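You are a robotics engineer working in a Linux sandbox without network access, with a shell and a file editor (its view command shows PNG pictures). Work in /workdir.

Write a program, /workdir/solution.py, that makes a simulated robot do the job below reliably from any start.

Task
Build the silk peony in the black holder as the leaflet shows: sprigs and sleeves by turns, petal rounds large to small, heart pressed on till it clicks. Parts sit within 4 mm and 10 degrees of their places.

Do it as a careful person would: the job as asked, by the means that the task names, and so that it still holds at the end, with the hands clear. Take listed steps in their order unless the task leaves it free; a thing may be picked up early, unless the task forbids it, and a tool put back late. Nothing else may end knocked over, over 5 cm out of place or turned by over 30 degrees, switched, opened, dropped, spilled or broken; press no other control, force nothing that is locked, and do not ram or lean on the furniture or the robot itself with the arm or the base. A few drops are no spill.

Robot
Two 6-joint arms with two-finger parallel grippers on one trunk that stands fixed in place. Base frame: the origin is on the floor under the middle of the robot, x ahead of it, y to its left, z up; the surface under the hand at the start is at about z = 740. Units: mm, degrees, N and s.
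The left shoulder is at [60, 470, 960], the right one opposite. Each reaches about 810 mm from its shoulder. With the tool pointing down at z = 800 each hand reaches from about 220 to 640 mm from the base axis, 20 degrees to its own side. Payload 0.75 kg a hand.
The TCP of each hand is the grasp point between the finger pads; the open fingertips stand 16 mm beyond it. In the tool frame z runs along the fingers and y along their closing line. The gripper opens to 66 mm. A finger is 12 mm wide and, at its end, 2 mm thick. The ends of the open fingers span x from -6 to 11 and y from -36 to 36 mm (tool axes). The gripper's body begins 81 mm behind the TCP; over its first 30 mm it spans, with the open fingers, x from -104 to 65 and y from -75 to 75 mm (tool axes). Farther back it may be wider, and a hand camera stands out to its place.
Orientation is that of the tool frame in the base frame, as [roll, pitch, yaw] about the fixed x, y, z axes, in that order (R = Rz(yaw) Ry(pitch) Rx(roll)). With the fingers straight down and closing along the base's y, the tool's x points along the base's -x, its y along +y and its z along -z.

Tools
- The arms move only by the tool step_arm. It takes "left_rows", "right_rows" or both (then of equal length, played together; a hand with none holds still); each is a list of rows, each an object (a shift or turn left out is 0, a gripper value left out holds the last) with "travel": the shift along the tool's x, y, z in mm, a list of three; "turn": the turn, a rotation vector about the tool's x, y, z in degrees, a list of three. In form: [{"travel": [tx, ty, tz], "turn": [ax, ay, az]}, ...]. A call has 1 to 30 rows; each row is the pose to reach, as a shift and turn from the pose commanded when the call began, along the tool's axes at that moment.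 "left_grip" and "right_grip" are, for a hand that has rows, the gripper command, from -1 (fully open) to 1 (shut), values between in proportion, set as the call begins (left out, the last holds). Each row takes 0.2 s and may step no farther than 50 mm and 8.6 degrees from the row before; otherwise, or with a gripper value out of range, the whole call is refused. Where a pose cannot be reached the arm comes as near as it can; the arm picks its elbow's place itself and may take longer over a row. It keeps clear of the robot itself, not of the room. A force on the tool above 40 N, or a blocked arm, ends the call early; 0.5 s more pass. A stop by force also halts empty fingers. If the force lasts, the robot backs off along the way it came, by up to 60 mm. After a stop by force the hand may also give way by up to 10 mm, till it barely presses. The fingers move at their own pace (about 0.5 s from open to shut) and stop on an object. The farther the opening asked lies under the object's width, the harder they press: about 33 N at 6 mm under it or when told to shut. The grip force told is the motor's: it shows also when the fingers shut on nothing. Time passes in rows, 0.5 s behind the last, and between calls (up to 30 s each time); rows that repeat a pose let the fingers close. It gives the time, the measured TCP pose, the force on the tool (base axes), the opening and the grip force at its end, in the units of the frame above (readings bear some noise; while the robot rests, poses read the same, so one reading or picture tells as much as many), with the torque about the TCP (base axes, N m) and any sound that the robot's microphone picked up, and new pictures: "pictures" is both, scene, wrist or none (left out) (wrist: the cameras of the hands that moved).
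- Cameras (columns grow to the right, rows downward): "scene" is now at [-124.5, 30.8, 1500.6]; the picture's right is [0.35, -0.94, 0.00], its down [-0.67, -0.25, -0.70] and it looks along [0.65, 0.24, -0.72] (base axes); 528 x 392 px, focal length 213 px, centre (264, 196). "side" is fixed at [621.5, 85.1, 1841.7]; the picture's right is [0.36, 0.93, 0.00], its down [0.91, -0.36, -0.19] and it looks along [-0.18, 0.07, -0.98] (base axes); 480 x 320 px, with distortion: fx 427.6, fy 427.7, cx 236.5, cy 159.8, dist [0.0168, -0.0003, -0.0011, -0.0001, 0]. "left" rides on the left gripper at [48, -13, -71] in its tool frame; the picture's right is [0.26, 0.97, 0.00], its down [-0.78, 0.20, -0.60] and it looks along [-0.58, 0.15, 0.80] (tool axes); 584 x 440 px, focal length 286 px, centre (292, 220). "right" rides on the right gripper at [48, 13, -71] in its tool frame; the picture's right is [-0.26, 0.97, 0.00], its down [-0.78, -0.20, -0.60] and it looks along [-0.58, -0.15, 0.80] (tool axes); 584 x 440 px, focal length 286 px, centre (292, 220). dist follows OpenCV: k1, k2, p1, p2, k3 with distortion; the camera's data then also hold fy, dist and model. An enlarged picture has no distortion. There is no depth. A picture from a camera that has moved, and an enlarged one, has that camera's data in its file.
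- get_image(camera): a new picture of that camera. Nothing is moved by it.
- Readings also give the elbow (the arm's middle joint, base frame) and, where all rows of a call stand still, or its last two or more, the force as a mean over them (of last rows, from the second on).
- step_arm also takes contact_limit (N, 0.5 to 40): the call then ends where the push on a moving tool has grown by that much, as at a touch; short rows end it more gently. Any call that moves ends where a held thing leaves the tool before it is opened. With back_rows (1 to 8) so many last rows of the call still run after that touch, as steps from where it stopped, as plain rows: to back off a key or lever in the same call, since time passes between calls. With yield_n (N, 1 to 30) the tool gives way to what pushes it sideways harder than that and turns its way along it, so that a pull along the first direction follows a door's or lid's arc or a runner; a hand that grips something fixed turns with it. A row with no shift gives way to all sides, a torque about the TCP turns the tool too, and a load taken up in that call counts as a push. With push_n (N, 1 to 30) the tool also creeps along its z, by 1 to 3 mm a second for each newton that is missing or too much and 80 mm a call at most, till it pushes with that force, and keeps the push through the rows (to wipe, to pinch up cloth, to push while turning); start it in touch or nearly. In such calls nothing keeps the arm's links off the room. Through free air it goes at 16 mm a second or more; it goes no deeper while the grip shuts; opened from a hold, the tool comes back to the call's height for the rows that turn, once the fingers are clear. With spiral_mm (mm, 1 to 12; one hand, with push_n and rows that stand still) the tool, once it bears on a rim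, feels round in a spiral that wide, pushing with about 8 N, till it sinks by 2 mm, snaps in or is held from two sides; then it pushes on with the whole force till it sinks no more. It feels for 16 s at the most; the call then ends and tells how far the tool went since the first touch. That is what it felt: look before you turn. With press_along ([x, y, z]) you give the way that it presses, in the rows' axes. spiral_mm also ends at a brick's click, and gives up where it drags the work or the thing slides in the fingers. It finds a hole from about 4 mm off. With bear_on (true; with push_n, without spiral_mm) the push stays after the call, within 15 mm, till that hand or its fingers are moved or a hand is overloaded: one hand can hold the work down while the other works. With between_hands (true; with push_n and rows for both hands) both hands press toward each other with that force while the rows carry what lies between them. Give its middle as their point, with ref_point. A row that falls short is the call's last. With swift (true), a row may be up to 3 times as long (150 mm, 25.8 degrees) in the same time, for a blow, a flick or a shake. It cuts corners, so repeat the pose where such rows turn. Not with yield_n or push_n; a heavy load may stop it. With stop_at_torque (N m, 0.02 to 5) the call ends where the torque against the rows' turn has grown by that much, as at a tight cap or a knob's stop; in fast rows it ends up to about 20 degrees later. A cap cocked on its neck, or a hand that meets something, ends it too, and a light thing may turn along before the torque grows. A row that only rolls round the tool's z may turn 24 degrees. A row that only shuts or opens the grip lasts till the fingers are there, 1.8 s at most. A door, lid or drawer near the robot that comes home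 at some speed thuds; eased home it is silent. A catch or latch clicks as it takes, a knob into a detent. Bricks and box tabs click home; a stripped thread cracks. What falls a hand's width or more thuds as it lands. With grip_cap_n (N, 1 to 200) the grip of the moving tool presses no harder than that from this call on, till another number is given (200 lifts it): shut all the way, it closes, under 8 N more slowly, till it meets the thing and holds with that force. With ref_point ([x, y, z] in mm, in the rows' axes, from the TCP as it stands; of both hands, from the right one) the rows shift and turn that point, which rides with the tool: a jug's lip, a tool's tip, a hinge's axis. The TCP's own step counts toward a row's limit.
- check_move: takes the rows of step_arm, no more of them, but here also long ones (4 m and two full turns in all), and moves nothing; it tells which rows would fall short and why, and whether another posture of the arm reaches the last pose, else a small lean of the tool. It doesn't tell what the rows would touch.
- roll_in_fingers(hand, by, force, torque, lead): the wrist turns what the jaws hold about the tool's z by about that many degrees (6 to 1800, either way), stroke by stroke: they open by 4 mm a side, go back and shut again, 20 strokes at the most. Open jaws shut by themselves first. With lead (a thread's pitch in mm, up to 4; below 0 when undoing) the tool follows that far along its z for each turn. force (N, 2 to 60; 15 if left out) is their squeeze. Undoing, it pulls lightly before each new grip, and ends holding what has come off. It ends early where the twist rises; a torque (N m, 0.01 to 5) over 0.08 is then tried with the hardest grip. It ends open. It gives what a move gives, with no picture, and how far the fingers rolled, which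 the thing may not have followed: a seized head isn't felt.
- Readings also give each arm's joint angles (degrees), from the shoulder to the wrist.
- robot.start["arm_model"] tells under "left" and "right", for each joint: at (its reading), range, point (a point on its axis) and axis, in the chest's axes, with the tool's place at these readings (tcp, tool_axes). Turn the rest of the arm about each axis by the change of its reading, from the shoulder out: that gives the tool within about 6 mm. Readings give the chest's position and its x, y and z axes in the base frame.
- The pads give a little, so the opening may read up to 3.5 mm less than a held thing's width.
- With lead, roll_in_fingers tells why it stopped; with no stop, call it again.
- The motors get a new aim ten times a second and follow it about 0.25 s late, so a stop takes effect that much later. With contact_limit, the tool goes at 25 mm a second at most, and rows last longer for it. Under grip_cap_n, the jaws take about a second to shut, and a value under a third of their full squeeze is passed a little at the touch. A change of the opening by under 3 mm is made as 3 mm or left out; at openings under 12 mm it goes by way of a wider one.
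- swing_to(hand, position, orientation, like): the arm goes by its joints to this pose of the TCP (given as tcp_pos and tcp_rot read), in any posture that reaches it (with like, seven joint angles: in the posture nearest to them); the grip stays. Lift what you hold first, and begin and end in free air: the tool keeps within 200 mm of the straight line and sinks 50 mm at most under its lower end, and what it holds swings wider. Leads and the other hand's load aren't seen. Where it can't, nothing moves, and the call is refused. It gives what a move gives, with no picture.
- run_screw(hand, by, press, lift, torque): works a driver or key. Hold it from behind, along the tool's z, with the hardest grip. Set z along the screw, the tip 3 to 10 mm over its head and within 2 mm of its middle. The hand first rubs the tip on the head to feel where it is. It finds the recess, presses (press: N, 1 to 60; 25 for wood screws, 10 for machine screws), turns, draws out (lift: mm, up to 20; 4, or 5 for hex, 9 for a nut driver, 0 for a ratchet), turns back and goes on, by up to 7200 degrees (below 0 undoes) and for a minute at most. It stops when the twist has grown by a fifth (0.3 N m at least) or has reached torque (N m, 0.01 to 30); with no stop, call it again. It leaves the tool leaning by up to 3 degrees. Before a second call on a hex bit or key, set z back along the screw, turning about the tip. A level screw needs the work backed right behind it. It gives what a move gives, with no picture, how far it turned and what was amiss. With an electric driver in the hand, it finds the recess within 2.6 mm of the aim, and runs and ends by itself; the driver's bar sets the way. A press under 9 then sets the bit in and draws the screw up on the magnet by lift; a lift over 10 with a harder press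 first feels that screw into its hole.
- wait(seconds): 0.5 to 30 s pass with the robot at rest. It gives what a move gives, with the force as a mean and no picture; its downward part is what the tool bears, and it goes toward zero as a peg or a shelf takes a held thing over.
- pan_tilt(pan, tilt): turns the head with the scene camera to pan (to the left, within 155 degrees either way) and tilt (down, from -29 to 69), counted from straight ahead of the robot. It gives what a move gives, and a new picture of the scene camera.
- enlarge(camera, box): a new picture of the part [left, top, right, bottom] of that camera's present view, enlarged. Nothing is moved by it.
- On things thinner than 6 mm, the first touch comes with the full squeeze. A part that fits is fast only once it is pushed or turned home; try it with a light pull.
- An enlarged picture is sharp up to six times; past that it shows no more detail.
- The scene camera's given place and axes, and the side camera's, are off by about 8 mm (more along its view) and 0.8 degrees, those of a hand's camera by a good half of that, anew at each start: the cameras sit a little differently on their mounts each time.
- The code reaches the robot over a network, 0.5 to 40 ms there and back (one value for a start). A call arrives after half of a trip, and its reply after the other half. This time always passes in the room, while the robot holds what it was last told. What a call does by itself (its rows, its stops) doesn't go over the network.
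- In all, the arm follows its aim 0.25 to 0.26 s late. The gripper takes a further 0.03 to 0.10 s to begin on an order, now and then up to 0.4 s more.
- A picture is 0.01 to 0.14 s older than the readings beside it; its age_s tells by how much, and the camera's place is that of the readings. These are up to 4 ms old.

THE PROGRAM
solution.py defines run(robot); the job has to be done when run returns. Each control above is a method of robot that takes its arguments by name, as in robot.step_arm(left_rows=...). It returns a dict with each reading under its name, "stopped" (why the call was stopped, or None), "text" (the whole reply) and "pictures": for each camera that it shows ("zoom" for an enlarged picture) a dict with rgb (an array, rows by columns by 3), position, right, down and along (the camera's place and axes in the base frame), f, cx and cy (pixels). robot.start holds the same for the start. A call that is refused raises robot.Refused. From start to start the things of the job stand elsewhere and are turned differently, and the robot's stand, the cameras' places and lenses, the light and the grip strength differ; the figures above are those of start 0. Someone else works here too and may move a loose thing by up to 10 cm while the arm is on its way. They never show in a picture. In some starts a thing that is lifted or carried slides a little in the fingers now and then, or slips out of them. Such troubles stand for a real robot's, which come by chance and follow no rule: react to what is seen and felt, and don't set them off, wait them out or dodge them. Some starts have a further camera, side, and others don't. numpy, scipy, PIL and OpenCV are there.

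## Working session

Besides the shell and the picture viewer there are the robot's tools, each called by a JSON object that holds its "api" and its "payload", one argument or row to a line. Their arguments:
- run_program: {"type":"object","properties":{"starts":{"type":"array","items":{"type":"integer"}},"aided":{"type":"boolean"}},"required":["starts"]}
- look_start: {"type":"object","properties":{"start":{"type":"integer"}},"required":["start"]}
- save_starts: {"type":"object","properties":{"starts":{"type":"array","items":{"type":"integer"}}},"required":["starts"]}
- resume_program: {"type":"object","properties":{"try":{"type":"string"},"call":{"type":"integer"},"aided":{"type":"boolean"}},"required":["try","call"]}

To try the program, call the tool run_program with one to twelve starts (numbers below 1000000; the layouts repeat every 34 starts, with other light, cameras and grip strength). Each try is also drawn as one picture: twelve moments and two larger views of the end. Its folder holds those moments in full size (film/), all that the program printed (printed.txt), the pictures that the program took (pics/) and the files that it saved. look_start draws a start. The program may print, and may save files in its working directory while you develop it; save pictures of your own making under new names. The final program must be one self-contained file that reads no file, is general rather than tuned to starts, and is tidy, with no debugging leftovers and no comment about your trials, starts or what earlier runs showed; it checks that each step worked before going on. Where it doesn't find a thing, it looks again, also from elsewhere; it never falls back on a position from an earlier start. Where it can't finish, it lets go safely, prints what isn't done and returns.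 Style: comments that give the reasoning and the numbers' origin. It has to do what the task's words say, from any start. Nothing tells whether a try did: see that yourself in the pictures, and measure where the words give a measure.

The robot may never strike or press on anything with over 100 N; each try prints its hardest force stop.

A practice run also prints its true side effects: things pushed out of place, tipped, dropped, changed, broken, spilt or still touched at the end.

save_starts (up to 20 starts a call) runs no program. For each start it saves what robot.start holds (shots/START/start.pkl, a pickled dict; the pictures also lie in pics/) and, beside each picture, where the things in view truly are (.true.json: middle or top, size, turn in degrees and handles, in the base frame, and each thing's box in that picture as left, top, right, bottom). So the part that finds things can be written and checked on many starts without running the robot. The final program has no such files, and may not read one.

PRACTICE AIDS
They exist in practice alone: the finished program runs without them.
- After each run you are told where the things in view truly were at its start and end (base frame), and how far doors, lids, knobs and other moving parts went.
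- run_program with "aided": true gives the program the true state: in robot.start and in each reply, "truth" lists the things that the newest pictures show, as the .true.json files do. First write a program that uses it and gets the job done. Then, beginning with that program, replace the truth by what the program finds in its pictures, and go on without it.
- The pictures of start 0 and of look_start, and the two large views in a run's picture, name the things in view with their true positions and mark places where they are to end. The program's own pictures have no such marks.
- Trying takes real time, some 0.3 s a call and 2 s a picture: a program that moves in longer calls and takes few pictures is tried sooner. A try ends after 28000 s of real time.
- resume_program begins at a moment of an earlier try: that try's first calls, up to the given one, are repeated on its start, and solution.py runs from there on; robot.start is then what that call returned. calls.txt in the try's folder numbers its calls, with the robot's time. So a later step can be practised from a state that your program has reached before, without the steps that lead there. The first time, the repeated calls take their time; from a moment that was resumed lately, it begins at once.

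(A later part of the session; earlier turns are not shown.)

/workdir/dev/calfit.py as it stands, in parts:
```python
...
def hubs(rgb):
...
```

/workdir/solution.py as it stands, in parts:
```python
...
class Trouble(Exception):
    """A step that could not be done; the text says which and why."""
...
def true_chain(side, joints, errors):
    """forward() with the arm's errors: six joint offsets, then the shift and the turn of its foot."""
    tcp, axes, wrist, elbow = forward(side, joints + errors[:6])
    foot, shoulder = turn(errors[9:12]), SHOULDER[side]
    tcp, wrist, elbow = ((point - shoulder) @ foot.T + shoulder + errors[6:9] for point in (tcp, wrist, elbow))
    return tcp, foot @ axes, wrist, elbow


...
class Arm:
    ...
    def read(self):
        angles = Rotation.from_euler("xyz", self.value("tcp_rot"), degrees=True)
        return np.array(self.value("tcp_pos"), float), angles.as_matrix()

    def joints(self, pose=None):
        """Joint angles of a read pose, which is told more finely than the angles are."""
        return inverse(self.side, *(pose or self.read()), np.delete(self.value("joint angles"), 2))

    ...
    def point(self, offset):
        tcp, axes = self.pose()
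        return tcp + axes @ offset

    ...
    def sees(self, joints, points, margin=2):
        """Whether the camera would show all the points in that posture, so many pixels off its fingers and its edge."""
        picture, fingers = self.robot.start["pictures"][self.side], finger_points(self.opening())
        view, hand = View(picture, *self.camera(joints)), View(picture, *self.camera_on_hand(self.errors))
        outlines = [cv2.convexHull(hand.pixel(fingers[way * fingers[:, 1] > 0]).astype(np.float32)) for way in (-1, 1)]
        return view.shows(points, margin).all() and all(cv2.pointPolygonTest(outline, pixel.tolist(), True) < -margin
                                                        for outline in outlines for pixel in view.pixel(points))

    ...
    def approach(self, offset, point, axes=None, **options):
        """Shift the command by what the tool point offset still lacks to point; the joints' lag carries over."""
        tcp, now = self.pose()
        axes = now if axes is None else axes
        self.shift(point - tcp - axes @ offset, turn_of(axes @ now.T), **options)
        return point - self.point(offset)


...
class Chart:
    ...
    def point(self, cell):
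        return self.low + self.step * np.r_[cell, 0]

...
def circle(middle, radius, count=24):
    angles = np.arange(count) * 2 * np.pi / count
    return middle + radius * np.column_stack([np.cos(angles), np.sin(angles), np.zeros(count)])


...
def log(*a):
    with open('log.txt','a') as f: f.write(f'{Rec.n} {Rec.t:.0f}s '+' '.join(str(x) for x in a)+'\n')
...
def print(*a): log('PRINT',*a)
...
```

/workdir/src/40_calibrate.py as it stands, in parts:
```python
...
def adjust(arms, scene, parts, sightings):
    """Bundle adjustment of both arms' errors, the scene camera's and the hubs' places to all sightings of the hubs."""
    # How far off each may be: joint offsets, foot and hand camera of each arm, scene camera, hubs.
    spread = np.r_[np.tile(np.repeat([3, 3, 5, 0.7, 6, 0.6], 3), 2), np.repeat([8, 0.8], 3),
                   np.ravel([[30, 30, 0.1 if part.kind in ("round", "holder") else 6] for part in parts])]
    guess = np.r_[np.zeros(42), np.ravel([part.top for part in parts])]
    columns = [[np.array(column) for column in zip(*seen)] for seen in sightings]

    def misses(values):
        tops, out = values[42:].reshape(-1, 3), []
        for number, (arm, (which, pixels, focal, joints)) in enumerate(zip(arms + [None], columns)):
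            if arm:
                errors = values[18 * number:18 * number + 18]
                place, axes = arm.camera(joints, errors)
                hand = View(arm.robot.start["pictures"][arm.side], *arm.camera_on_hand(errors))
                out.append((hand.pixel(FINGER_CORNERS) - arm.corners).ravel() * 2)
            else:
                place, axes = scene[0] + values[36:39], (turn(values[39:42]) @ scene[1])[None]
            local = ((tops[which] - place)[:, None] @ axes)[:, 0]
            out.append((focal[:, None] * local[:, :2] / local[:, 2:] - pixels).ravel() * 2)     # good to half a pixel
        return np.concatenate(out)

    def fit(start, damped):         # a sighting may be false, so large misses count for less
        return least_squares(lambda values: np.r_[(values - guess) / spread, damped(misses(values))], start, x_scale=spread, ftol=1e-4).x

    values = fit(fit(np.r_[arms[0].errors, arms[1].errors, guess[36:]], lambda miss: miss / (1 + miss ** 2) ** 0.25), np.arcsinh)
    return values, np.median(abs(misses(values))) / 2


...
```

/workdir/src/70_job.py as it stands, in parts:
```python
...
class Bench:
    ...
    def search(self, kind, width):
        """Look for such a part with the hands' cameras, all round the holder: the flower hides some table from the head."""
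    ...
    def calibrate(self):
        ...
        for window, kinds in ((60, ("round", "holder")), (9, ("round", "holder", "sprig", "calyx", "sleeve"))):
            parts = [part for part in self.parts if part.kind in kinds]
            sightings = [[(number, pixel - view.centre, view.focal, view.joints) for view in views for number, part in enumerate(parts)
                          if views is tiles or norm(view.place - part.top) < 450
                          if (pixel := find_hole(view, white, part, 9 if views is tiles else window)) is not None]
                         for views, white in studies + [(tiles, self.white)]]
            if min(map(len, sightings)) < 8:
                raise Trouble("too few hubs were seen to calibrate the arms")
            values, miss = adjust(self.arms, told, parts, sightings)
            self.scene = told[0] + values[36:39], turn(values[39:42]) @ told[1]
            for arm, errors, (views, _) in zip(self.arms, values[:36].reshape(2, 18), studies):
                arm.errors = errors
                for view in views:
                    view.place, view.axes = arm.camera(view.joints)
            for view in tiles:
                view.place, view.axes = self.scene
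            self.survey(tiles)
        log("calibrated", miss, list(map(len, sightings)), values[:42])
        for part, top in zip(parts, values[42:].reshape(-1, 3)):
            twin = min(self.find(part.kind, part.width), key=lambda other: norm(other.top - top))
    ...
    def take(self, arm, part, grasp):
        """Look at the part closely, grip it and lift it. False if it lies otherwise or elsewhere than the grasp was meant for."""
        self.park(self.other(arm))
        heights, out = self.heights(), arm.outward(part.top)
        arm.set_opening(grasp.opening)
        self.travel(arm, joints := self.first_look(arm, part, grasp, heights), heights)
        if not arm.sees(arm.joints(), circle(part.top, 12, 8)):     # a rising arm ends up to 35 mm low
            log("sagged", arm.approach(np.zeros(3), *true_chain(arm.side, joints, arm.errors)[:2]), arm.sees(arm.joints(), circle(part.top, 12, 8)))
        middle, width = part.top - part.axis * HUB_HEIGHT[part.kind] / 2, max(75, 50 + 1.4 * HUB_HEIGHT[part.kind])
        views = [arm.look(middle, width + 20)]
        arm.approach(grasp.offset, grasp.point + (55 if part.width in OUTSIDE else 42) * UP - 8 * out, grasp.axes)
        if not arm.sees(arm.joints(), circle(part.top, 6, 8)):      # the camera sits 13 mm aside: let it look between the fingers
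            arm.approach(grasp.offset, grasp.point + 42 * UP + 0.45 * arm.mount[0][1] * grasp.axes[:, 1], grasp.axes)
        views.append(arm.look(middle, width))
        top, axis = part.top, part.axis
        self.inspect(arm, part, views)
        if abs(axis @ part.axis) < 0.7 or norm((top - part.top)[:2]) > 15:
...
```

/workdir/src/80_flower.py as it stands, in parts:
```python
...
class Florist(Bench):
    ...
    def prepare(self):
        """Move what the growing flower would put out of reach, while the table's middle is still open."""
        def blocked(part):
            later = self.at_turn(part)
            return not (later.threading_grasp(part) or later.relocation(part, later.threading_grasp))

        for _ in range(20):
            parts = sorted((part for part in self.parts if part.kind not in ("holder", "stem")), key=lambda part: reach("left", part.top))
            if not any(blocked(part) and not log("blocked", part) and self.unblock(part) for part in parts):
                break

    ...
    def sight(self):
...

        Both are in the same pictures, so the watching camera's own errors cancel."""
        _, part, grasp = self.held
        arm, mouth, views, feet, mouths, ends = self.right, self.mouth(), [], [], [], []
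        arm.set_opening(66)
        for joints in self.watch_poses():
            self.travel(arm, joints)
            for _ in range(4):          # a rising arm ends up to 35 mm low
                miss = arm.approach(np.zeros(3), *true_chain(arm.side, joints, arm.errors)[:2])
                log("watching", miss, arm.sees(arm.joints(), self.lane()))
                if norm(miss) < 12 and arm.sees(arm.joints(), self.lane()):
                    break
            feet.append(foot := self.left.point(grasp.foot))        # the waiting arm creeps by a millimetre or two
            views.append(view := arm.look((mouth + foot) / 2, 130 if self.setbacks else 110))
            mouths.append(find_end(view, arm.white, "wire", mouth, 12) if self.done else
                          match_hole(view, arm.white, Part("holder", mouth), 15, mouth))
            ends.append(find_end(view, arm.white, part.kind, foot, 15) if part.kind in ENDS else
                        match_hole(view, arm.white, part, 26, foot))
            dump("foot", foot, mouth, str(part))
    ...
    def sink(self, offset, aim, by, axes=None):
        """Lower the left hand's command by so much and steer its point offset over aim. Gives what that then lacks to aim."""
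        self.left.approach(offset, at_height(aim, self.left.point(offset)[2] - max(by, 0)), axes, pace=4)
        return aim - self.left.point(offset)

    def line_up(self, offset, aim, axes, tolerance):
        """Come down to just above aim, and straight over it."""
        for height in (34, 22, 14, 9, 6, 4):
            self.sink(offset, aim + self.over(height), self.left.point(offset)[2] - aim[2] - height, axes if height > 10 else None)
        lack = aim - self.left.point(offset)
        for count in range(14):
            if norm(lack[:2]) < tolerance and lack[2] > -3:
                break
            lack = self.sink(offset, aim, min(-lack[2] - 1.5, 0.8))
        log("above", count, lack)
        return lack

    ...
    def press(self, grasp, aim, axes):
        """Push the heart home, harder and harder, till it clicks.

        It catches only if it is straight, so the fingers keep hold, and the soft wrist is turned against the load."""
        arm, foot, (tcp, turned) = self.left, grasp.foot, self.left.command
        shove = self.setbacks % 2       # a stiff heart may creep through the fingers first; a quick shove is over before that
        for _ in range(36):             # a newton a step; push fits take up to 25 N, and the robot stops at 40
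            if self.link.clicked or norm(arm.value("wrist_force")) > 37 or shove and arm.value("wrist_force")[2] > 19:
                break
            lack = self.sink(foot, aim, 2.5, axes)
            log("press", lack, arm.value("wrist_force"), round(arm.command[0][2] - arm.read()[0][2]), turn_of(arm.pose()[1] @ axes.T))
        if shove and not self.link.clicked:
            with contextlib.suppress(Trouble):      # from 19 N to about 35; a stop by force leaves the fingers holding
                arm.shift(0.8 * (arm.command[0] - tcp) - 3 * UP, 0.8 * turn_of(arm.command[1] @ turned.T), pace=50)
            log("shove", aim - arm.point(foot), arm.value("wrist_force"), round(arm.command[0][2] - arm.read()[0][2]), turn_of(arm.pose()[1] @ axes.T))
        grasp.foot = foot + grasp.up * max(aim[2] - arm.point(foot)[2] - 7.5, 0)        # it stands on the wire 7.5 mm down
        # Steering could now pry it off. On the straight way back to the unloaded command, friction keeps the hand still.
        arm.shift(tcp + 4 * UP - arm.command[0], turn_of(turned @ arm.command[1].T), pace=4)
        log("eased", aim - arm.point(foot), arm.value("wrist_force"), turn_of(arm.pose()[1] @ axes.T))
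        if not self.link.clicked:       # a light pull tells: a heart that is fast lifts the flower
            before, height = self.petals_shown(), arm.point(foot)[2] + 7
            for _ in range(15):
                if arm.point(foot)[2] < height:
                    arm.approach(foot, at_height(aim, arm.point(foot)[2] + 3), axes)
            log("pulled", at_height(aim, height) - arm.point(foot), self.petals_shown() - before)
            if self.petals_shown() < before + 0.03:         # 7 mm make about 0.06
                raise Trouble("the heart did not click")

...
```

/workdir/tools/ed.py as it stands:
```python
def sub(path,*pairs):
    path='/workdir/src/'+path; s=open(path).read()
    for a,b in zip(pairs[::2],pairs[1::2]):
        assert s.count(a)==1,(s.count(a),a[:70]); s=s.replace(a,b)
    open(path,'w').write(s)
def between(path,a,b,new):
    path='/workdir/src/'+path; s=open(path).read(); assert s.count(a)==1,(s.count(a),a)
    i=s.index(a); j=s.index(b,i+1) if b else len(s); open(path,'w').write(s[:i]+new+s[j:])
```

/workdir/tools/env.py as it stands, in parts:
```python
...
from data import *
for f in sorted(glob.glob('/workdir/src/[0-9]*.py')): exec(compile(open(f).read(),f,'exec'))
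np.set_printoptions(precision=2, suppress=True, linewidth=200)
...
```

```bash
cd /workdir; grep -ah "calibrated" runs/0[5-7]*/log.txt | awk '{print $4}' | sort -g | sed -n '1p;$p'; python3 - <<'E'
exec(open('tools/ed.py').read())
import re
sub('70_job.py','''            log("sagged", arm.approach(np.zeros(3), *true_chain(arm.side, joints, arm.errors)[:2]), arm.sees(arm.joints(), circle(part.top, 12, 8)))
''','''            arm.approach(np.zeros(3), *true_chain(arm.side, joints, arm.errors)[:2])
            log("sagged", arm.sees(arm.joints(), circle(part.top, 12, 8)))
''','''            values, miss = adjust(self.arms, told, parts, sightings)
''','''            values, miss = adjust(self.arms, told, parts, sightings)
            if miss > 1.5:
                raise Trouble("the sightings of the hubs disagree")
''')
s=open('src/70_job.py').read(); s=re.sub(r' *log\("look".*\n','',s); open('src/70_job.py','w').write(s)
sub('80_flower.py','for count in range(14):','for _ in range(14):','log("above", count, lack)','log("above", _, lack)',
'''            lack = self.sink(foot, aim, 2.5, axes)
            log("press", lack,''','''            self.sink(foot, aim, 2.5, axes)
            log("press", aim - arm.point(foot),''')
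sub('40_calibrate.py','''to all sightings of the hubs."""''','''to all sightings of the hubs.

    Gives these values, and the median miss in pixels."""''')
E
cat > tools/final.py <<'E'
import glob,re,ast
doc='''"""Builds the silk peony in its holder: stem, sprigs and sleeves by turns, calyx, rounds large to small, stamens, heart.

The holes are 5 mm wide, and the arms' readings are degrees off. So the program
  1. finds the parts with the head's camera, and calibrates both arms and that camera on their hubs;
  2. moves what the left hand could not get at its turn, with either hand, to a free place where it can;
  3. looks at each part closely before gripping it;
  4. holds it over the wire while the right hand's camera measures, from two sides, how far the two are apart;
  5. leads it down, lets go, and checks with the head's camera that it is in its place.
After any mishap it looks at the table anew and tries again in another way. Units are mm, degrees and N.
"""
'''
s=''.join(open(f).read() for f in sorted(glob.glob('/workdir/src/[0-9]*.py')))
s=re.sub(r'(?m)^ *(log|dump)\(.*\n','',s).replace('not log("blocked", part) and ','')
s=doc+s.rstrip()+'\n'
assert not re.search(r'(?<![.\w])(log|dump)\(',s)
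tree=ast.parse(s)
for f in ast.walk(tree):
    if isinstance(f,ast.FunctionDef):
        st={n.id for n in ast.walk(f) if isinstance(n,ast.Name) and isinstance(n.ctx,ast.Store)}|{a.arg for a in f.args.args}
        ld={n.id for n in ast.walk(f) if isinstance(n,ast.Name) and isinstance(n.ctx,ast.Load)}
        if st-ld-{'_','self'}: print('unused in',f.name,st-ld-{'_','self'})
for n in set(re.findall(r'(?m)^\s*(?:def|class) (\w+)',s))|set(re.findall(r'(?m)^([A-Z_]+) =',s))|set(re.findall(r'self\.(\w+)',s))|set(re.findall(r'(?m)^import (\w+)$',s)):
    if len(re.findall(r'\b'+n+r'\b',s))<2 and not n.startswith('__'): print('unused',n)
open('/workdir/solution.py','w').write(s); print(s.count('\n'),'lines, widest',max(map(len,s.split('\n'))))
E
python3 tools/final.py; python3 -m py_compile solution.py; grep -n -B1 -A1 "^# ------" solution.py | head -60
```

```text
0.07889519496070818
0.1765514455433248
unused run
1722 lines, widest 155
30-
31:# ------------------------------------------------------------------ geometry
32-
--
70-
71:# ---------------------------------------------------------------- kinematics
72-# Link lengths and joint ranges are those of robot.start["arm_model"]; the third of its seven joints is locked.
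--
125-
126:# ------------------------------------------------------------------ pictures
127-
--
172-
173:# ---------------------------------------------------------------------- arms
174-
--
331-
332:# ------------------------------------------------------------------ the kit
333-# Sizes in mm, measured on the parts. Every part but the heart has a 5 mm hole through its hub.
--
388-
389:# ------------------------------------------------------------------- colours
390-
--
484-
485:# -------------------------------------------------------------------- survey
486-
--
600-
601:# ------------------------------------------------------------ close pictures
602-
--
720-
721:# --------------------------------------------------------------- calibration
722-
--
802-
803:# ---------------------------------------------------------- keeping the hands clear
804-
--
936-
937:# -------------------------------------------------------------------- grasps
938-
--
980-
981:# ----------------------------------------------------------------- the table
982-
--
1338-
1339:# ---------------------------------------------------------------- the flower
1340-
```

```bash
cd /workdir; cp -r src backup/src_078; cp solution.py backup/final_078.py
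```

```text
(no output)
```

{"api": "run_program", "payload": {
  "starts": [278,279,280,281,282,283,284,285,286,287,288,289]
}}

```text
start 278: the program ran to its end; ended at 1638 s after 1239 calls; force stops 1, the hardest at 40 N; side effects: none; picture: runs/078_start278/film.png
truly, at the start (base frame, mm): stem holder middle [405.0, 145.0, 760.0], turned -88.0 degrees; flower stem middle [299.0, 229.0, 757.0], turned 175.0 degrees; leaf sprig middle [400.0, -208.0, 746.0], turned -91.0 degrees; stem sleeve middle [301.0, -14.0, 759.0], turned 137.0 degrees; leaf sprig middle [455.0, -210.0, 746.0], turned -92.0 degrees; stem sleeve middle [360.0, -101.0, 751.0], turned 137.0 degrees; leaf sprig middle [535.0, -206.0, 746.0], turned 93.0 degrees; stem sleeve middle [307.0, -314.0, 751.0], turned -56.0 degrees; calyx middle [626.0, -264.0, 746.0], turned -115.0 degrees; petal round middle [637.0, 433.0, 747.0], turned -119.0 degrees; petal round middle [426.0, 299.0, 751.0], turned -82.0 degrees; petal round middle [416.0, 444.0, 754.0], turned 31.0 degrees; petal round middle [562.0, 242.0, 754.0], turned 108.0 degrees; petal round middle [569.0, 10.0, 753.0], turned -64.0 degrees; petal round middle [385.0, -30.0, 752.0], turned 44.0 degrees; petal round middle [469.0, -32.0, 750.0], turned 49.0 degrees
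truly, at the end (base frame, mm): stem holder middle [405.0, 145.0, 760.0], turned -88.0 degrees; flower stem middle [406.0, 145.0, 868.0], turned -81.0 degrees; leaf sprig middle [406.0, 145.0, 818.0], turned -46.0 degrees; stem sleeve middle [406.0, 145.0, 832.0], turned 154.0 degrees; leaf sprig middle [405.0, 145.0, 849.0], turned 16.0 degrees; stem sleeve middle [405.0, 145.0, 863.0], turned 156.0 degrees; leaf sprig middle [406.0, 144.0, 879.0], turned -103.0 degrees; stem sleeve middle [405.0, 145.0, 893.0], turned -39.0 degrees; calyx middle [406.0, 144.0, 910.0], turned -67.0 degrees; petal round middle [405.0, 144.0, 923.0], turned -156.0 degrees; petal round middle [405.0, 145.0, 935.0], turned -85.0 degrees; petal round middle [406.0, 145.0, 945.0], turned 12.0 degrees; petal round middle [405.0, 144.0, 953.0], turned 112.0 degrees; petal round middle [405.0, 145.0, 959.0], turned -63.0 degrees; petal round middle [405.0, 145.0, 965.0], turned 46.0 degrees; petal round middle [405.0, 145.0, 971.0], turned 9.0 degrees
The peony is built, and its heart has clicked home.

start 279: the program ran to its end; ended at 1961 s after 1554 calls; force stops 0; side effects: none; picture: runs/078_start279/film.png
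truly, at the start (base frame, mm): stem holder middle [442.0, 44.0, 760.0], turned 5.0 degrees; flower stem middle [298.0, 63.0, 757.0], turned 178.0 degrees; leaf sprig middle [399.0, -318.0, 746.0], turned -86.0 degrees; stem sleeve middle [367.0, -58.0, 751.0], turned 52.0 degrees; leaf sprig middle [464.0, -329.0, 746.0], turned -92.0 degrees; stem sleeve middle [263.0, -137.0, 751.0], turned 54.0 degrees; leaf sprig middle [557.0, -301.0, 746.0], turned -107.0 degrees; stem sleeve middle [307.0, -401.0, 751.0], turned 155.0 degrees; calyx middle [488.0, -188.0, 746.0], turned -152.0 degrees; petal round middle [645.0, 329.0, 747.0], turned 90.0 degrees; petal round middle [413.0, 195.0, 751.0], turned -65.0 degrees; petal round middle [372.0, 359.0, 754.0], turned -57.0 degrees; petal round middle [600.0, 58.0, 754.0], turned -7.0 degrees; petal round middle [588.0, -58.0, 753.0], turned 32.0 degrees; petal round middle [386.0, -135.0, 752.0], turned 17.0 degrees; petal round middle [478.0, -68.0, 750.0], turned 67.0 degrees
truly, at the end (base frame, mm): stem holder middle [442.0, 44.0, 760.0], turned 5.0 degrees; flower stem middle [442.0, 44.0, 868.0], turned -86.0 degrees; leaf sprig middle [443.0, 44.0, 818.0], turned 135.0 degrees; stem sleeve middle [442.0, 44.0, 832.0], turned 64.0 degrees; leaf sprig middle [442.0, 45.0, 849.0], turned -156.0 degrees; stem sleeve middle [443.0, 44.0, 863.0], turned 92.0 degrees; leaf sprig middle [443.0, 45.0, 879.0], turned -91.0 degrees; stem sleeve middle [442.0, 44.0, 893.0], turned 172.0 degrees; calyx middle [443.0, 45.0, 910.0], turned -112.0 degrees; petal round middle [443.0, 45.0, 923.0], turned 60.0 degrees; petal round middle [443.0, 45.0, 935.0], turned -71.0 degrees; petal round middle [443.0, 44.0, 945.0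], turned -39.0 degrees; petal round middle [443.0, 44.0, 953.0], turned 111.0 degrees; petal round middle [443.0, 44.0, 959.0], turned 3.0 degrees; petal round middle [443.0, 45.0, 965.0], turned 30.0 degrees; petal round middle [443.0, 45.0, 971.0], turned 34.0 degrees
Not finished: the heart cannot be reached. Still to go on: heart

start 280: the program ran to its end; ended at 1744 s after 1252 calls; force stops 0; side effects: none; picture: runs/078_start280/film.png
truly, at the start (base frame, mm): stem holder middle [444.0, 97.0, 760.0], turned -90.0 degrees; flower stem middle [307.0, 166.0, 757.0], turned -177.0 degrees; leaf sprig middle [400.0, -229.0, 746.0], turned -88.0 degrees; stem sleeve middle [354.0, 83.0, 751.0], turned -136.0 degrees; leaf sprig middle [466.0, -252.0, 746.0], turned -83.0 degrees; leaf sprig middle [533.0, -262.0, 746.0], turned -90.0 degrees; stem sleeve middle [440.0, -377.0, 751.0], turned -49.0 degrees; calyx middle [310.0, -289.0, 754.0], turned -32.0 degrees; petal round middle [641.0, 351.0, 747.0], turned 55.0 degrees; petal round middle [426.0, 258.0, 751.0], turned -79.0 degrees; petal round middle [445.0, 405.0, 754.0], turned -29.0 degrees; petal round middle [572.0, 169.0, 754.0], turned 126.0 degrees; petal round middle [580.0, -1.0, 753.0], turned 85.0 degrees; petal round middle [388.0, -61.0, 752.0], turned 27.0 degrees; petal round middle [479.0, -14.0, 750.0], turned 89.0 degrees; stamen ring middle [513.0, -64.0, 748.0], turned 2.0 degrees
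truly, at the end (base frame, mm): stem holder middle [444.0, 97.0, 760.0], turned -90.0 degrees; flower stem middle [444.0, 98.0, 868.0], turned -81.0 degrees; leaf sprig middle [444.0, 98.0, 818.0], turned 130.0 degrees; stem sleeve middle [444.0, 98.0, 832.0], turned -108.0 degrees; leaf sprig middle [444.0, 97.0, 849.0], turned -170.0 degrees; stem sleeve middle [445.0, 97.0, 863.0], turned -167.0 degrees; leaf sprig middle [445.0, 98.0, 879.0], turned 80.0 degrees; calyx middle [443.0, 98.0, 910.0], turned -44.0 degrees; petal round middle [444.0, 98.0, 923.0], turned 24.0 degrees; petal round middle [444.0, 98.0, 935.0], turned -93.0 degrees; petal round middle [444.0, 98.0, 945.0], turned -63.0 degrees; petal round middle [444.0, 98.0, 953.0], turned 164.0 degrees; petal round middle [444.0, 98.0, 959.0], turned 131.0 degrees; petal round middle [444.0, 98.0, 965.0], turned 7.0 degrees; petal round middle [443.0, 98.0, 971.0], turned 36.0 degrees; stamen ring middle [444.0, 97.0, 976.0], turned -41.0 degrees
The peony is built, and its heart has clicked home.

start 281: the program ran to its end; ended at 957 s after 815 calls; force stops 0; side effects: none; picture: runs/078_start281/film.png
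truly, at the start (base frame, mm): stem holder middle [550.0, 174.0, 760.0], turned 42.0 degrees; flower stem middle [343.0, 249.0, 757.0], turned 174.0 degrees; leaf sprig middle [445.0, -167.0, 746.0], turned 94.0 degrees; stem sleeve middle [337.0, 78.0, 745.0], turned -132.0 degrees; leaf sprig middle [509.0, -131.0, 746.0], turned -92.0 degrees; stem sleeve middle [322.0, -77.0, 751.0], turned -125.0 degrees; leaf sprig middle [624.0, -148.0, 746.0], turned 76.0 degrees; stem sleeve middle [375.0, -167.0, 759.0], turned -139.0 degrees; calyx middle [570.0, -83.0, 746.0], turned 94.0 degrees; petal round middle [776.0, 532.0, 747.0], turned 151.0 degrees; petal round middle [468.0, 388.0, 751.0], turned -78.0 degrees; petal round middle [497.0, 546.0, 754.0], turned -43.0 degrees; petal round middle [617.0, 358.0, 754.0], turned 44.0 degrees; petal round middle [627.0, 40.0, 753.0], turned 10.0 degrees; petal round middle [450.0, 49.0, 752.0], turned 64.0 degrees; petal round middle [534.0, 0.0, 750.0], turned -96.0 degrees
truly, at the end (base frame, mm): stem holder middle [550.0, 174.0, 760.0], turned 42.0 degrees; flower stem middle [550.0, 174.0, 868.0], turned -69.0 degrees; leaf sprig middle [550.0, 174.0, 818.0], turned 145.0 degrees; stem sleeve middle [550.0, 174.0, 832.0], turned 144.0 degrees; leaf sprig middle [550.0, 173.0, 849.0], turned 24.0 degrees; stem sleeve middle [550.0, 173.0, 863.0], turned -103.0 degrees; leaf sprig middle [551.0, 174.0, 879.0], turned 82.0 degrees; stem sleeve middle [550.0, 173.0, 893.0], turned -103.0 degrees; calyx middle [551.0, 173.0, 910.0], turned 131.0 degrees; petal round middle [776.0, 532.0, 747.0], turned 151.0 degrees; petal round middle [468.0, 388.0, 751.0], turned -78.0 degrees; petal round middle [497.0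, 546.0, 754.0], turned -43.0 degrees; petal round middle [617.0, 358.0, 754.0], turned 44.0 degrees; petal round middle [431.0, 159.0, 753.0], turned 19.0 degrees; petal round middle [450.0, 49.0, 752.0], turned 64.0 degrees; petal round middle [534.0, 0.0, 750.0], turned -96.0 degrees
Not finished: the 122 mm petal round cannot be reached. Still to go on: 122 mm petal round, 112 mm petal round, 98 mm petal round, 84 mm petal round, 70 mm petal round, 56 mm petal round, 42 mm petal round, stamen, heart

start 282: the program ran to its end; ended at 1713 s after 1258 calls; force stops 1, the hardest at 40 N; side effects: none; picture: runs/078_start282/film.png
truly, at the start (base frame, mm): stem holder middle [562.0, 134.0, 760.0], turned -97.0 degrees; flower stem middle [355.0, 233.0, 757.0], turned 180.0 degrees; leaf sprig middle [442.0, -186.0, 746.0], turned -92.0 degrees; stem sleeve middle [331.0, -62.0, 751.0], turned -15.0 degrees; leaf sprig middle [511.0, -217.0, 746.0], turned -96.0 degrees; stem sleeve middle [467.0, -83.0, 751.0], turned -16.0 degrees; leaf sprig middle [600.0, -146.0, 746.0], turned -84.0 degrees; stem sleeve middle [356.0, -337.0, 751.0], turned -40.0 degrees; calyx middle [528.0, -104.0, 746.0], turned -48.0 degrees; petal round middle [652.0, 416.0, 747.0], turned -108.0 degrees; petal round middle [463.0, 295.0, 751.0], turned -65.0 degrees; petal round middle [478.0, 451.0, 754.0], turned 8.0 degrees; petal round middle [607.0, 263.0, 754.0], turned 133.0 degrees; petal round middle [619.0, -10.0, 753.0], turned -32.0 degrees; petal round middle [413.0, 78.0, 752.0], turned -14.0 degrees; petal round middle [421.0, 4.0, 750.0], turned 83.0 degrees
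truly, at the end (base frame, mm): stem holder middle [562.0, 134.0, 760.0], turned -97.0 degrees; flower stem middle [562.0, 134.0, 868.0], turned -72.0 degrees; leaf sprig middle [562.0, 135.0, 818.0], turned -53.0 degrees; stem sleeve middle [562.0, 134.0, 832.0], turned 14.0 degrees; leaf sprig middle [562.0, 134.0, 879.0], turned -105.0 degrees; stem sleeve middle [562.0, 134.0, 863.0], turned -29.0 degrees; leaf sprig middle [562.0, 134.0, 849.0], turned -7.0 degrees; stem sleeve middle [562.0, 134.0, 893.0], turned 40.0 degrees; calyx middle [562.0, 134.0, 910.0], turned -33.0 degrees; petal round middle [562.0, 134.0, 923.0], turned -143.0 degrees; petal round middle [561.0, 134.0, 935.0], turned -50.0 degrees; petal round middle [562.0, 134.0, 945.0], turned 6.0 degrees; petal round middle [562.0, 135.0, 953.0], turned 161.0 degrees; petal round middle [562.0, 134.0, 959.0], turned -12.0 degrees; petal round middle [562.0, 135.0, 965.0], turned 2.0 degrees; petal round middle [561.0, 134.0, 971.0], turned 85.0 degrees
The peony is built, and its heart has clicked home.

start 283: the program ran to its end; ended at 2228 s after 1576 calls; force stops 1, the hardest at 40 N; side effects: none; picture: runs/078_start283/film.png
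truly, at the start (base frame, mm): stem holder middle [455.0, 14.0, 760.0], turned 0.0 degrees; flower stem middle [297.0, 137.0, 757.0], turned -178.0 degrees; leaf sprig middle [393.0, -245.0, 746.0], turned -90.0 degrees; stem sleeve middle [441.0, 87.0, 751.0], turned 168.0 degrees; leaf sprig middle [459.0, -280.0, 746.0], turned -95.0 degrees; stem sleeve middle [355.0, -180.0, 751.0], turned -14.0 degrees; leaf sprig middle [577.0, -277.0, 746.0], turned 126.0 degrees; stem sleeve middle [269.0, -360.0, 751.0], turned 133.0 degrees; calyx middle [361.0, -351.0, 746.0], turned 104.0 degrees; petal round middle [589.0, 400.0, 747.0], turned -179.0 degrees; petal round middle [433.0, 197.0, 751.0], turned 25.0 degrees; petal round middle [389.0, 363.0, 754.0], turned -115.0 degrees; petal round middle [614.0, 264.0, 754.0], turned 22.0 degrees; petal round middle [574.0, -20.0, 753.0], turned -85.0 degrees; petal round middle [414.0, -110.0, 752.0], turned -134.0 degrees; petal round middle [529.0, -118.0, 750.0], turned 33.0 degrees
truly, at the end (base frame, mm): stem holder middle [388.0, -12.0, 760.0], turned 2.0 degrees; flower stem middle [388.0, -11.0, 868.0], turned -122.0 degrees; leaf sprig middle [388.0, -12.0, 849.0], turned 5.0 degrees; stem sleeve middle [387.0, -11.0, 893.0], turned 166.0 degrees; leaf sprig middle [388.0, -11.0, 879.0], turned -106.0 degrees; stem sleeve middle [387.0, -12.0, 863.0], turned -4.0 degrees; leaf sprig middle [388.0, -12.0, 818.0], turned -56.0 degrees; stem sleeve middle [387.0, -11.0, 832.0], turned 115.0 degrees; calyx middle [387.0, -11.0, 910.0], turned 124.0 degrees; petal round middle [387.0, -11.0, 923.0], turned 137.0 degrees; petal round middle [388.0, -11.0, 935.0], turned 8.0 degrees; petal round middle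 [388.0, -11.0, 945.0], turned -125.0 degrees; petal round middle [388.0, -11.0, 953.0], turned -18.0 degrees; petal round middle [388.0, -11.0, 959.0], turned -82.0 degrees; petal round middle [387.0, -11.0, 965.0], turned -134.0 degrees; petal round middle [388.0, -12.0, 971.0], turned 47.0 degrees
The peony is built, and its heart has clicked home.

start 284: the program ran to its end; ended at 1630 s after 1145 calls; force stops 0; side effects: none; picture: runs/078_start284/film.png
truly, at the start (base frame, mm): stem holder middle [432.0, 153.0, 760.0], turned -110.0 degrees; flower stem middle [297.0, 242.0, 757.0], turned -176.0 degrees; leaf sprig middle [393.0, -145.0, 746.0], turned -90.0 degrees; stem sleeve middle [281.0, 32.0, 745.0], turned -90.0 degrees; leaf sprig middle [459.0, -144.0, 746.0], turned -103.0 degrees; stem sleeve middle [268.0, -128.0, 751.0], turned -96.0 degrees; leaf sprig middle [536.0, -131.0, 746.0], turned -81.0 degrees; stem sleeve middle [406.0, -37.0, 751.0], turned 62.0 degrees; calyx middle [427.0, -274.0, 746.0], turned -155.0 degrees; petal round middle [651.0, 478.0, 747.0], turned -158.0 degrees; petal round middle [394.0, 351.0, 751.0], turned 0.0 degrees; petal round middle [406.0, 497.0, 754.0], turned 79.0 degrees; petal round middle [566.0, 300.0, 754.0], turned -70.0 degrees; petal round middle [588.0, 6.0, 753.0], turned -102.0 degrees; petal round middle [394.0, 21.0, 752.0], turned 170.0 degrees; petal round middle [486.0, 28.0, 750.0], turned 159.0 degrees
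truly, at the end (base frame, mm): stem holder middle [432.0, 153.0, 760.0], turned -110.0 degrees; flower stem middle [433.0, 153.0, 868.0], turned -21.0 degrees; leaf sprig middle [433.0, 153.0, 818.0], turned 143.0 degrees; stem sleeve middle [432.0, 154.0, 832.0], turned -168.0 degrees; leaf sprig middle [432.0, 153.0, 849.0], turned -126.0 degrees; stem sleeve middle [432.0, 154.0, 893.0], turned -54.0 degrees; leaf sprig middle [433.0, 154.0, 879.0], turned -76.0 degrees; stem sleeve middle [432.0, 153.0, 863.0], turned 129.0 degrees; calyx middle [433.0, 153.0, 910.0], turned -108.0 degrees; petal round middle [432.0, 153.0, 923.0], turned 161.0 degrees; petal round middle [433.0, 153.0, 935.0], turned 10.0 degrees; petal round middle [432.0, 153.0, 945.0], turned 65.0 degrees; petal round middle [433.0, 154.0, 953.0], turned -92.0 degrees; petal round middle [433.0, 154.0, 959.0], turned 146.0 degrees; petal round middle [433.0, 154.0, 965.0], turned 104.0 degrees; petal round middle [433.0, 153.0, 971.0], turned 145.0 degrees
The peony is built, and its heart has clicked home.

start 285: the program ran to its end; ended at 1698 s after 1250 calls; force stops 0; side effects: none; picture: runs/078_start285/film.png
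truly, at the start (base frame, mm): stem holder middle [521.0, 54.0, 760.0], turned -72.0 degrees; flower stem middle [301.0, 143.0, 757.0], turned -179.0 degrees; leaf sprig middle [396.0, -295.0, 746.0], turned -87.0 degrees; stem sleeve middle [407.0, -17.0, 751.0], turned 144.0 degrees; leaf sprig middle [462.0, -260.0, 746.0], turned -88.0 degrees; stem sleeve middle [372.0, -146.0, 751.0], turned -105.0 degrees; leaf sprig middle [618.0, -207.0, 746.0], turned -90.0 degrees; stem sleeve middle [292.0, -355.0, 751.0], turned -43.0 degrees; calyx middle [300.0, -15.0, 746.0], turned 94.0 degrees; petal round middle [560.0, 412.0, 747.0], turned 165.0 degrees; petal round middle [431.0, 226.0, 751.0], turned -74.0 degrees; petal round middle [389.0, 410.0, 754.0], turned 98.0 degrees; petal round middle [578.0, 219.0, 754.0], turned 68.0 degrees; petal round middle [558.0, -64.0, 753.0], turned -2.0 degrees; petal round middle [387.0, -82.0, 752.0], turned 39.0 degrees; petal round middle [470.0, -83.0, 750.0], turned 65.0 degrees
truly, at the end (base frame, mm): stem holder middle [521.0, 54.0, 760.0], turned -72.0 degrees; flower stem middle [521.0, 54.0, 868.0], turned -80.0 degrees; leaf sprig middle [521.0, 54.0, 849.0], turned -173.0 degrees; leaf sprig middle [521.0, 54.0, 818.0], turned -42.0 degrees; stem sleeve middle [521.0, 53.0, 863.0], turned -86.0 degrees; leaf sprig middle [520.0, 54.0, 879.0], turned -108.0 degrees; stem sleeve middle [521.0, 54.0, 893.0], turned -15.0 degrees; calyx middle [520.0, 54.0, 910.0], turned 112.0 degrees; petal round middle [521.0, 54.0, 923.0], turned 145.0 degrees; petal round middle [521.0, 54.0, 935.0], turned -53.0 degrees; petal round middle [521.0, 53.0, 945.0], turned 98.0 degrees; petal round middle [521.0, 53.0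, 953.0], turned 53.0 degrees; petal round middle [521.0, 54.0, 959.0], turned -110.0 degrees; petal round middle [521.0, 54.0, 965.0], turned 106.0 degrees; petal round middle [521.0, 53.0, 971.0], turned 141.0 degrees; stamen ring middle [520.0, 54.0, 976.0], turned 173.0 degrees
The peony is built, and its heart has clicked home.

start 286: the program ran to its end; ended at 2133 s after 1464 calls; force stops 0; side effects: none; picture: runs/078_start286/film.png
truly, at the start (base frame, mm): stem holder middle [489.0, 13.0, 760.0], turned -49.0 degrees; flower stem middle [349.0, 113.0, 757.0], turned -176.0 degrees; leaf sprig middle [454.0, -346.0, 746.0], turned -95.0 degrees; stem sleeve middle [341.0, -40.0, 751.0], turned -125.0 degrees; leaf sprig middle [509.0, -295.0, 746.0], turned -90.0 degrees; stem sleeve middle [407.0, -264.0, 751.0], turned 154.0 degrees; leaf sprig middle [599.0, -394.0, 746.0], turned 71.0 degrees; stem sleeve middle [350.0, -433.0, 751.0], turned 79.0 degrees; calyx middle [404.0, -349.0, 746.0], turned 168.0 degrees; petal round middle [727.0, 352.0, 747.0], turned -80.0 degrees; petal round middle [468.0, 183.0, 751.0], turned 173.0 degrees; petal round middle [473.0, 340.0, 754.0], turned -155.0 degrees; petal round middle [625.0, 211.0, 754.0], turned -10.0 degrees; petal round middle [608.0, -249.0, 753.0], turned -6.0 degrees; petal round middle [446.0, -130.0, 752.0], turned 156.0 degrees; petal round middle [584.0, -143.0, 750.0], turned -112.0 degrees
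truly, at the end (base frame, mm): stem holder middle [489.0, 13.0, 760.0], turned -49.0 degrees; flower stem middle [490.0, 12.0, 868.0], turned -85.0 degrees; leaf sprig middle [490.0, 12.0, 818.0], turned -42.0 degrees; stem sleeve middle [490.0, 12.0, 832.0], turned -95.0 degrees; leaf sprig middle [490.0, 12.0, 879.0], turned 78.0 degrees; stem sleeve middle [490.0, 12.0, 863.0], turned 161.0 degrees; leaf sprig middle [490.0, 13.0, 849.0], turned -166.0 degrees; stem sleeve middle [490.0, 13.0, 893.0], turned 168.0 degrees; calyx middle [489.0, 12.0, 910.0], turned -132.0 degrees; petal round middle [489.0, 13.0, 923.0], turned -115.0 degrees; petal round middle [490.0, 12.0, 935.0], turned -162.0 degrees; petal round middle [490.0, 12.0, 945.0], turned -157.0 degrees; petal round middle [489.0, 12.0, 953.0], turned -28.0 degrees; petal round middle [489.0, 13.0, 959.0], turned 41.0 degrees; petal round middle [489.0, 12.0, 965.0], turned -179.0 degrees; petal round middle [489.0, 12.0, 971.0], turned -86.0 degrees
The peony is built, and its heart has clicked home.

start 287: the program ran to its end; ended at 2139 s after 1413 calls; force stops 0; side effects: none; picture: runs/078_start287/film.png
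truly, at the start (base frame, mm): stem holder middle [537.0, 127.0, 760.0], turned 173.0 degrees; flower stem middle [297.0, 205.0, 757.0], turned -173.0 degrees; leaf sprig middle [388.0, -172.0, 746.0], turned -87.0 degrees; stem sleeve middle [297.0, -75.0, 759.0], turned 157.0 degrees; leaf sprig middle [460.0, -217.0, 746.0], turned -86.0 degrees; stem sleeve middle [309.0, -176.0, 759.0], turned -40.0 degrees; leaf sprig middle [577.0, -174.0, 746.0], turned 113.0 degrees; stem sleeve middle [342.0, -307.0, 751.0], turned 169.0 degrees; calyx middle [471.0, -101.0, 746.0], turned 29.0 degrees; petal round middle [610.0, 448.0, 747.0], turned -33.0 degrees; petal round middle [443.0, 299.0, 751.0], turned -85.0 degrees; petal round middle [417.0, 467.0, 754.0], turned -107.0 degrees; petal round middle [580.0, 288.0, 754.0], turned 91.0 degrees; petal round middle [569.0, -15.0, 753.0], turned 67.0 degrees; petal round middle [388.0, -26.0, 752.0], turned 58.0 degrees; petal round middle [379.0, 56.0, 750.0], turned -37.0 degrees
truly, at the end (base frame, mm): stem holder middle [537.0, 127.0, 760.0], turned 173.0 degrees; flower stem middle [537.0, 128.0, 868.0], turned -73.0 degrees; leaf sprig middle [537.0, 127.0, 818.0], turned -45.0 degrees; leaf sprig middle [537.0, 127.0, 849.0], turned 180.0 degrees; leaf sprig middle [537.0, 128.0, 879.0], turned 93.0 degrees; calyx middle [536.0, 127.0, 910.0], turned 20.0 degrees; petal round middle [536.0, 128.0, 923.0], turned -61.0 degrees; petal round middle [536.0, 127.0, 935.0], turned -86.0 degrees; petal round middle [538.0, 130.0, 946.0], turned -107.0 degrees; petal round middle [547.0, 151.0, 977.0], turned 83.0 degrees; petal round middle [569.0, -15.0, 753.0], turned 67.0 degrees; petal round middle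 [376.0, -20.0, 752.0], turned 70.0 degrees; petal round middle [379.0, 56.0, 750.0], turned -38.0 degrees; stamen ring middle [389.0, -319.0, 748.0], turned -95.0 degrees; flower heart middle [276.0, -135.0, 748.0], turned 81.0 degrees; iron handle middle [379.0, -496.0, 757.0], turned -90.0 degrees
Not finished: the 84 mm petal round is not in sight. Still to go on: 84 mm petal round, 70 mm petal round, 56 mm petal round, 42 mm petal round, stamen, heart

start 288: the program ran to its end; ended at 1518 s after 1040 calls; force stops 0; side effects: none; picture: runs/078_start288/film.png
truly, at the start (base frame, mm): stem holder middle [451.0, 61.0, 760.0], turned -61.0 degrees; flower stem middle [306.0, 150.0, 757.0], turned 174.0 degrees; leaf sprig middle [392.0, -250.0, 746.0], turned 80.0 degrees; stem sleeve middle [297.0, 2.0, 751.0], turned 8.0 degrees; leaf sprig middle [467.0, -282.0, 746.0], turned -86.0 degrees; stem sleeve middle [275.0, -113.0, 751.0], turned 128.0 degrees; leaf sprig middle [545.0, -311.0, 746.0], turned -68.0 degrees; stem sleeve middle [260.0, -372.0, 751.0], turned 135.0 degrees; calyx middle [624.0, -171.0, 746.0], turned -131.0 degrees; petal round middle [584.0, 436.0, 747.0], turned -36.0 degrees; petal round middle [418.0, 214.0, 751.0], turned 164.0 degrees; petal round middle [388.0, 387.0, 754.0], turned 41.0 degrees; petal round middle [565.0, 243.0, 754.0], turned -161.0 degrees; petal round middle [601.0, -39.0, 753.0], turned 5.0 degrees; petal round middle [394.0, -76.0, 752.0], turned 15.0 degrees; petal round middle [481.0, -125.0, 750.0], turned 30.0 degrees
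truly, at the end (base frame, mm): stem holder middle [451.0, 61.0, 760.0], turned -61.0 degrees; flower stem middle [451.0, 61.0, 868.0], turned -86.0 degrees; leaf sprig middle [451.0, 61.0, 818.0], turned 113.0 degrees; stem sleeve middle [450.0, 62.0, 832.0], turned 24.0 degrees; leaf sprig middle [450.0, 61.0, 849.0], turned 143.0 degrees; stem sleeve middle [107.0, -120.0, 51.0], turned 92.0 degrees; leaf sprig middle [451.0, 61.0, 880.0], turned 31.0 degrees; calyx middle [549.0, -203.0, 746.0], turned -85.0 degrees; petal round middle [584.0, 436.0, 747.0], turned -36.0 degrees; petal round middle [418.0, 214.0, 751.0], turned 164.0 degrees; petal round middle [388.0, 387.0, 754.0], turned 41.0 degrees; petal round middle [565.0, 243.0, 754.0], turned -161.0 degrees; petal round middle [546.0, -83.0, 753.0], turned 6.0 degrees; petal round middle [489.0, 292.0, 752.0], turned 45.0 degrees; petal round middle [476.0, -128.0, 750.0], turned 29.0 degrees; stamen ring middle [522.0, 158.0, 748.0], turned 166.0 degrees
Not finished: the sleeve is not in sight. Still to go on: sleeve, calyx, 122 mm petal round, 112 mm petal round, 98 mm petal round, 84 mm petal round, 70 mm petal round, 56 mm petal round, 42 mm petal round, stamen, heart

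start 289: the program ran to its end; ended at 1619 s after 1182 calls; force stops 0; side effects: none; picture: runs/078_start289/film.png
truly, at the start (base frame, mm): stem holder middle [520.0, 48.0, 760.0], turned 74.0 degrees; flower stem middle [301.0, 132.0, 757.0], turned 177.0 degrees; leaf sprig middle [405.0, -225.0, 746.0], turned -98.0 degrees; stem sleeve middle [355.0, -143.0, 751.0], turned -109.0 degrees; leaf sprig middle [468.0, -222.0, 746.0], turned -86.0 degrees; stem sleeve middle [262.0, -101.0, 751.0], turned -121.0 degrees; leaf sprig middle [543.0, -205.0, 746.0], turned -95.0 degrees; stem sleeve middle [358.0, -334.0, 751.0], turned 151.0 degrees; calyx middle [443.0, -343.0, 746.0], turned 141.0 degrees; petal round middle [709.0, 346.0, 747.0], turned -178.0 degrees; petal round middle [424.0, 232.0, 751.0], turned -82.0 degrees; petal round middle [354.0, 390.0, 754.0], turned -135.0 degrees; petal round middle [595.0, 214.0, 754.0], turned -5.0 degrees; petal round middle [571.0, -84.0, 753.0], turned 2.0 degrees; petal round middle [389.0, -26.0, 752.0], turned 15.0 degrees; petal round middle [465.0, -98.0, 750.0], turned 96.0 degrees
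truly, at the end (base frame, mm): stem holder middle [520.0, 48.0, 760.0], turned 74.0 degrees; flower stem middle [520.0, 48.0, 868.0], turned -79.0 degrees; leaf sprig middle [520.0, 48.0, 818.0], turned -39.0 degrees; stem sleeve middle [519.0, 48.0, 863.0], turned -88.0 degrees; leaf sprig middle [520.0, 48.0, 849.0], turned -161.0 degrees; stem sleeve middle [520.0, 49.0, 832.0], turned -66.0 degrees; leaf sprig middle [520.0, 48.0, 879.0], turned -92.0 degrees; stem sleeve middle [520.0, 49.0, 893.0], turned -103.0 degrees; calyx middle [520.0, 48.0, 910.0], turned -138.0 degrees; petal round middle [520.0, 47.0, 923.0], turned 154.0 degrees; petal round middle [520.0, 48.0, 935.0], turned -74.0 degrees; petal round middle [520.0, 47.0, 945.0], turned -114.0 degrees; petal round middle [520.0, 49.0, 953.0], turned -22.0 degrees; petal round middle [520.0, 48.0, 959.0], turned 54.0 degrees; petal round middle [520.0, 48.0, 965.0], turned 15.0 degrees; petal round middle [520.0, 48.0, 971.0], turned 157.0 degrees
The peony is built, and its heart has clicked home.
```

```bash
cd /workdir; ls runs/078_start288; head -5 runs/078_start288/calls.txt | cut -c1-250; for s in 278 279 282 283 287 288; do echo == $s; grep -a -i "stop\|heard\|refus" runs/078_start$s/calls.txt | cut -c1-200 | head -12; done
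```

```text
calls.txt
film
film.png
pics
printed.txt
solution.py
1 1.1 s pan_tilt
2 4.7 s step_arm
3 8.2 s step_arm
4 8.2 s enlarge
5 8.2 s enlarge
== 278
== 279
== 282
== 283
== 287
== 288
```

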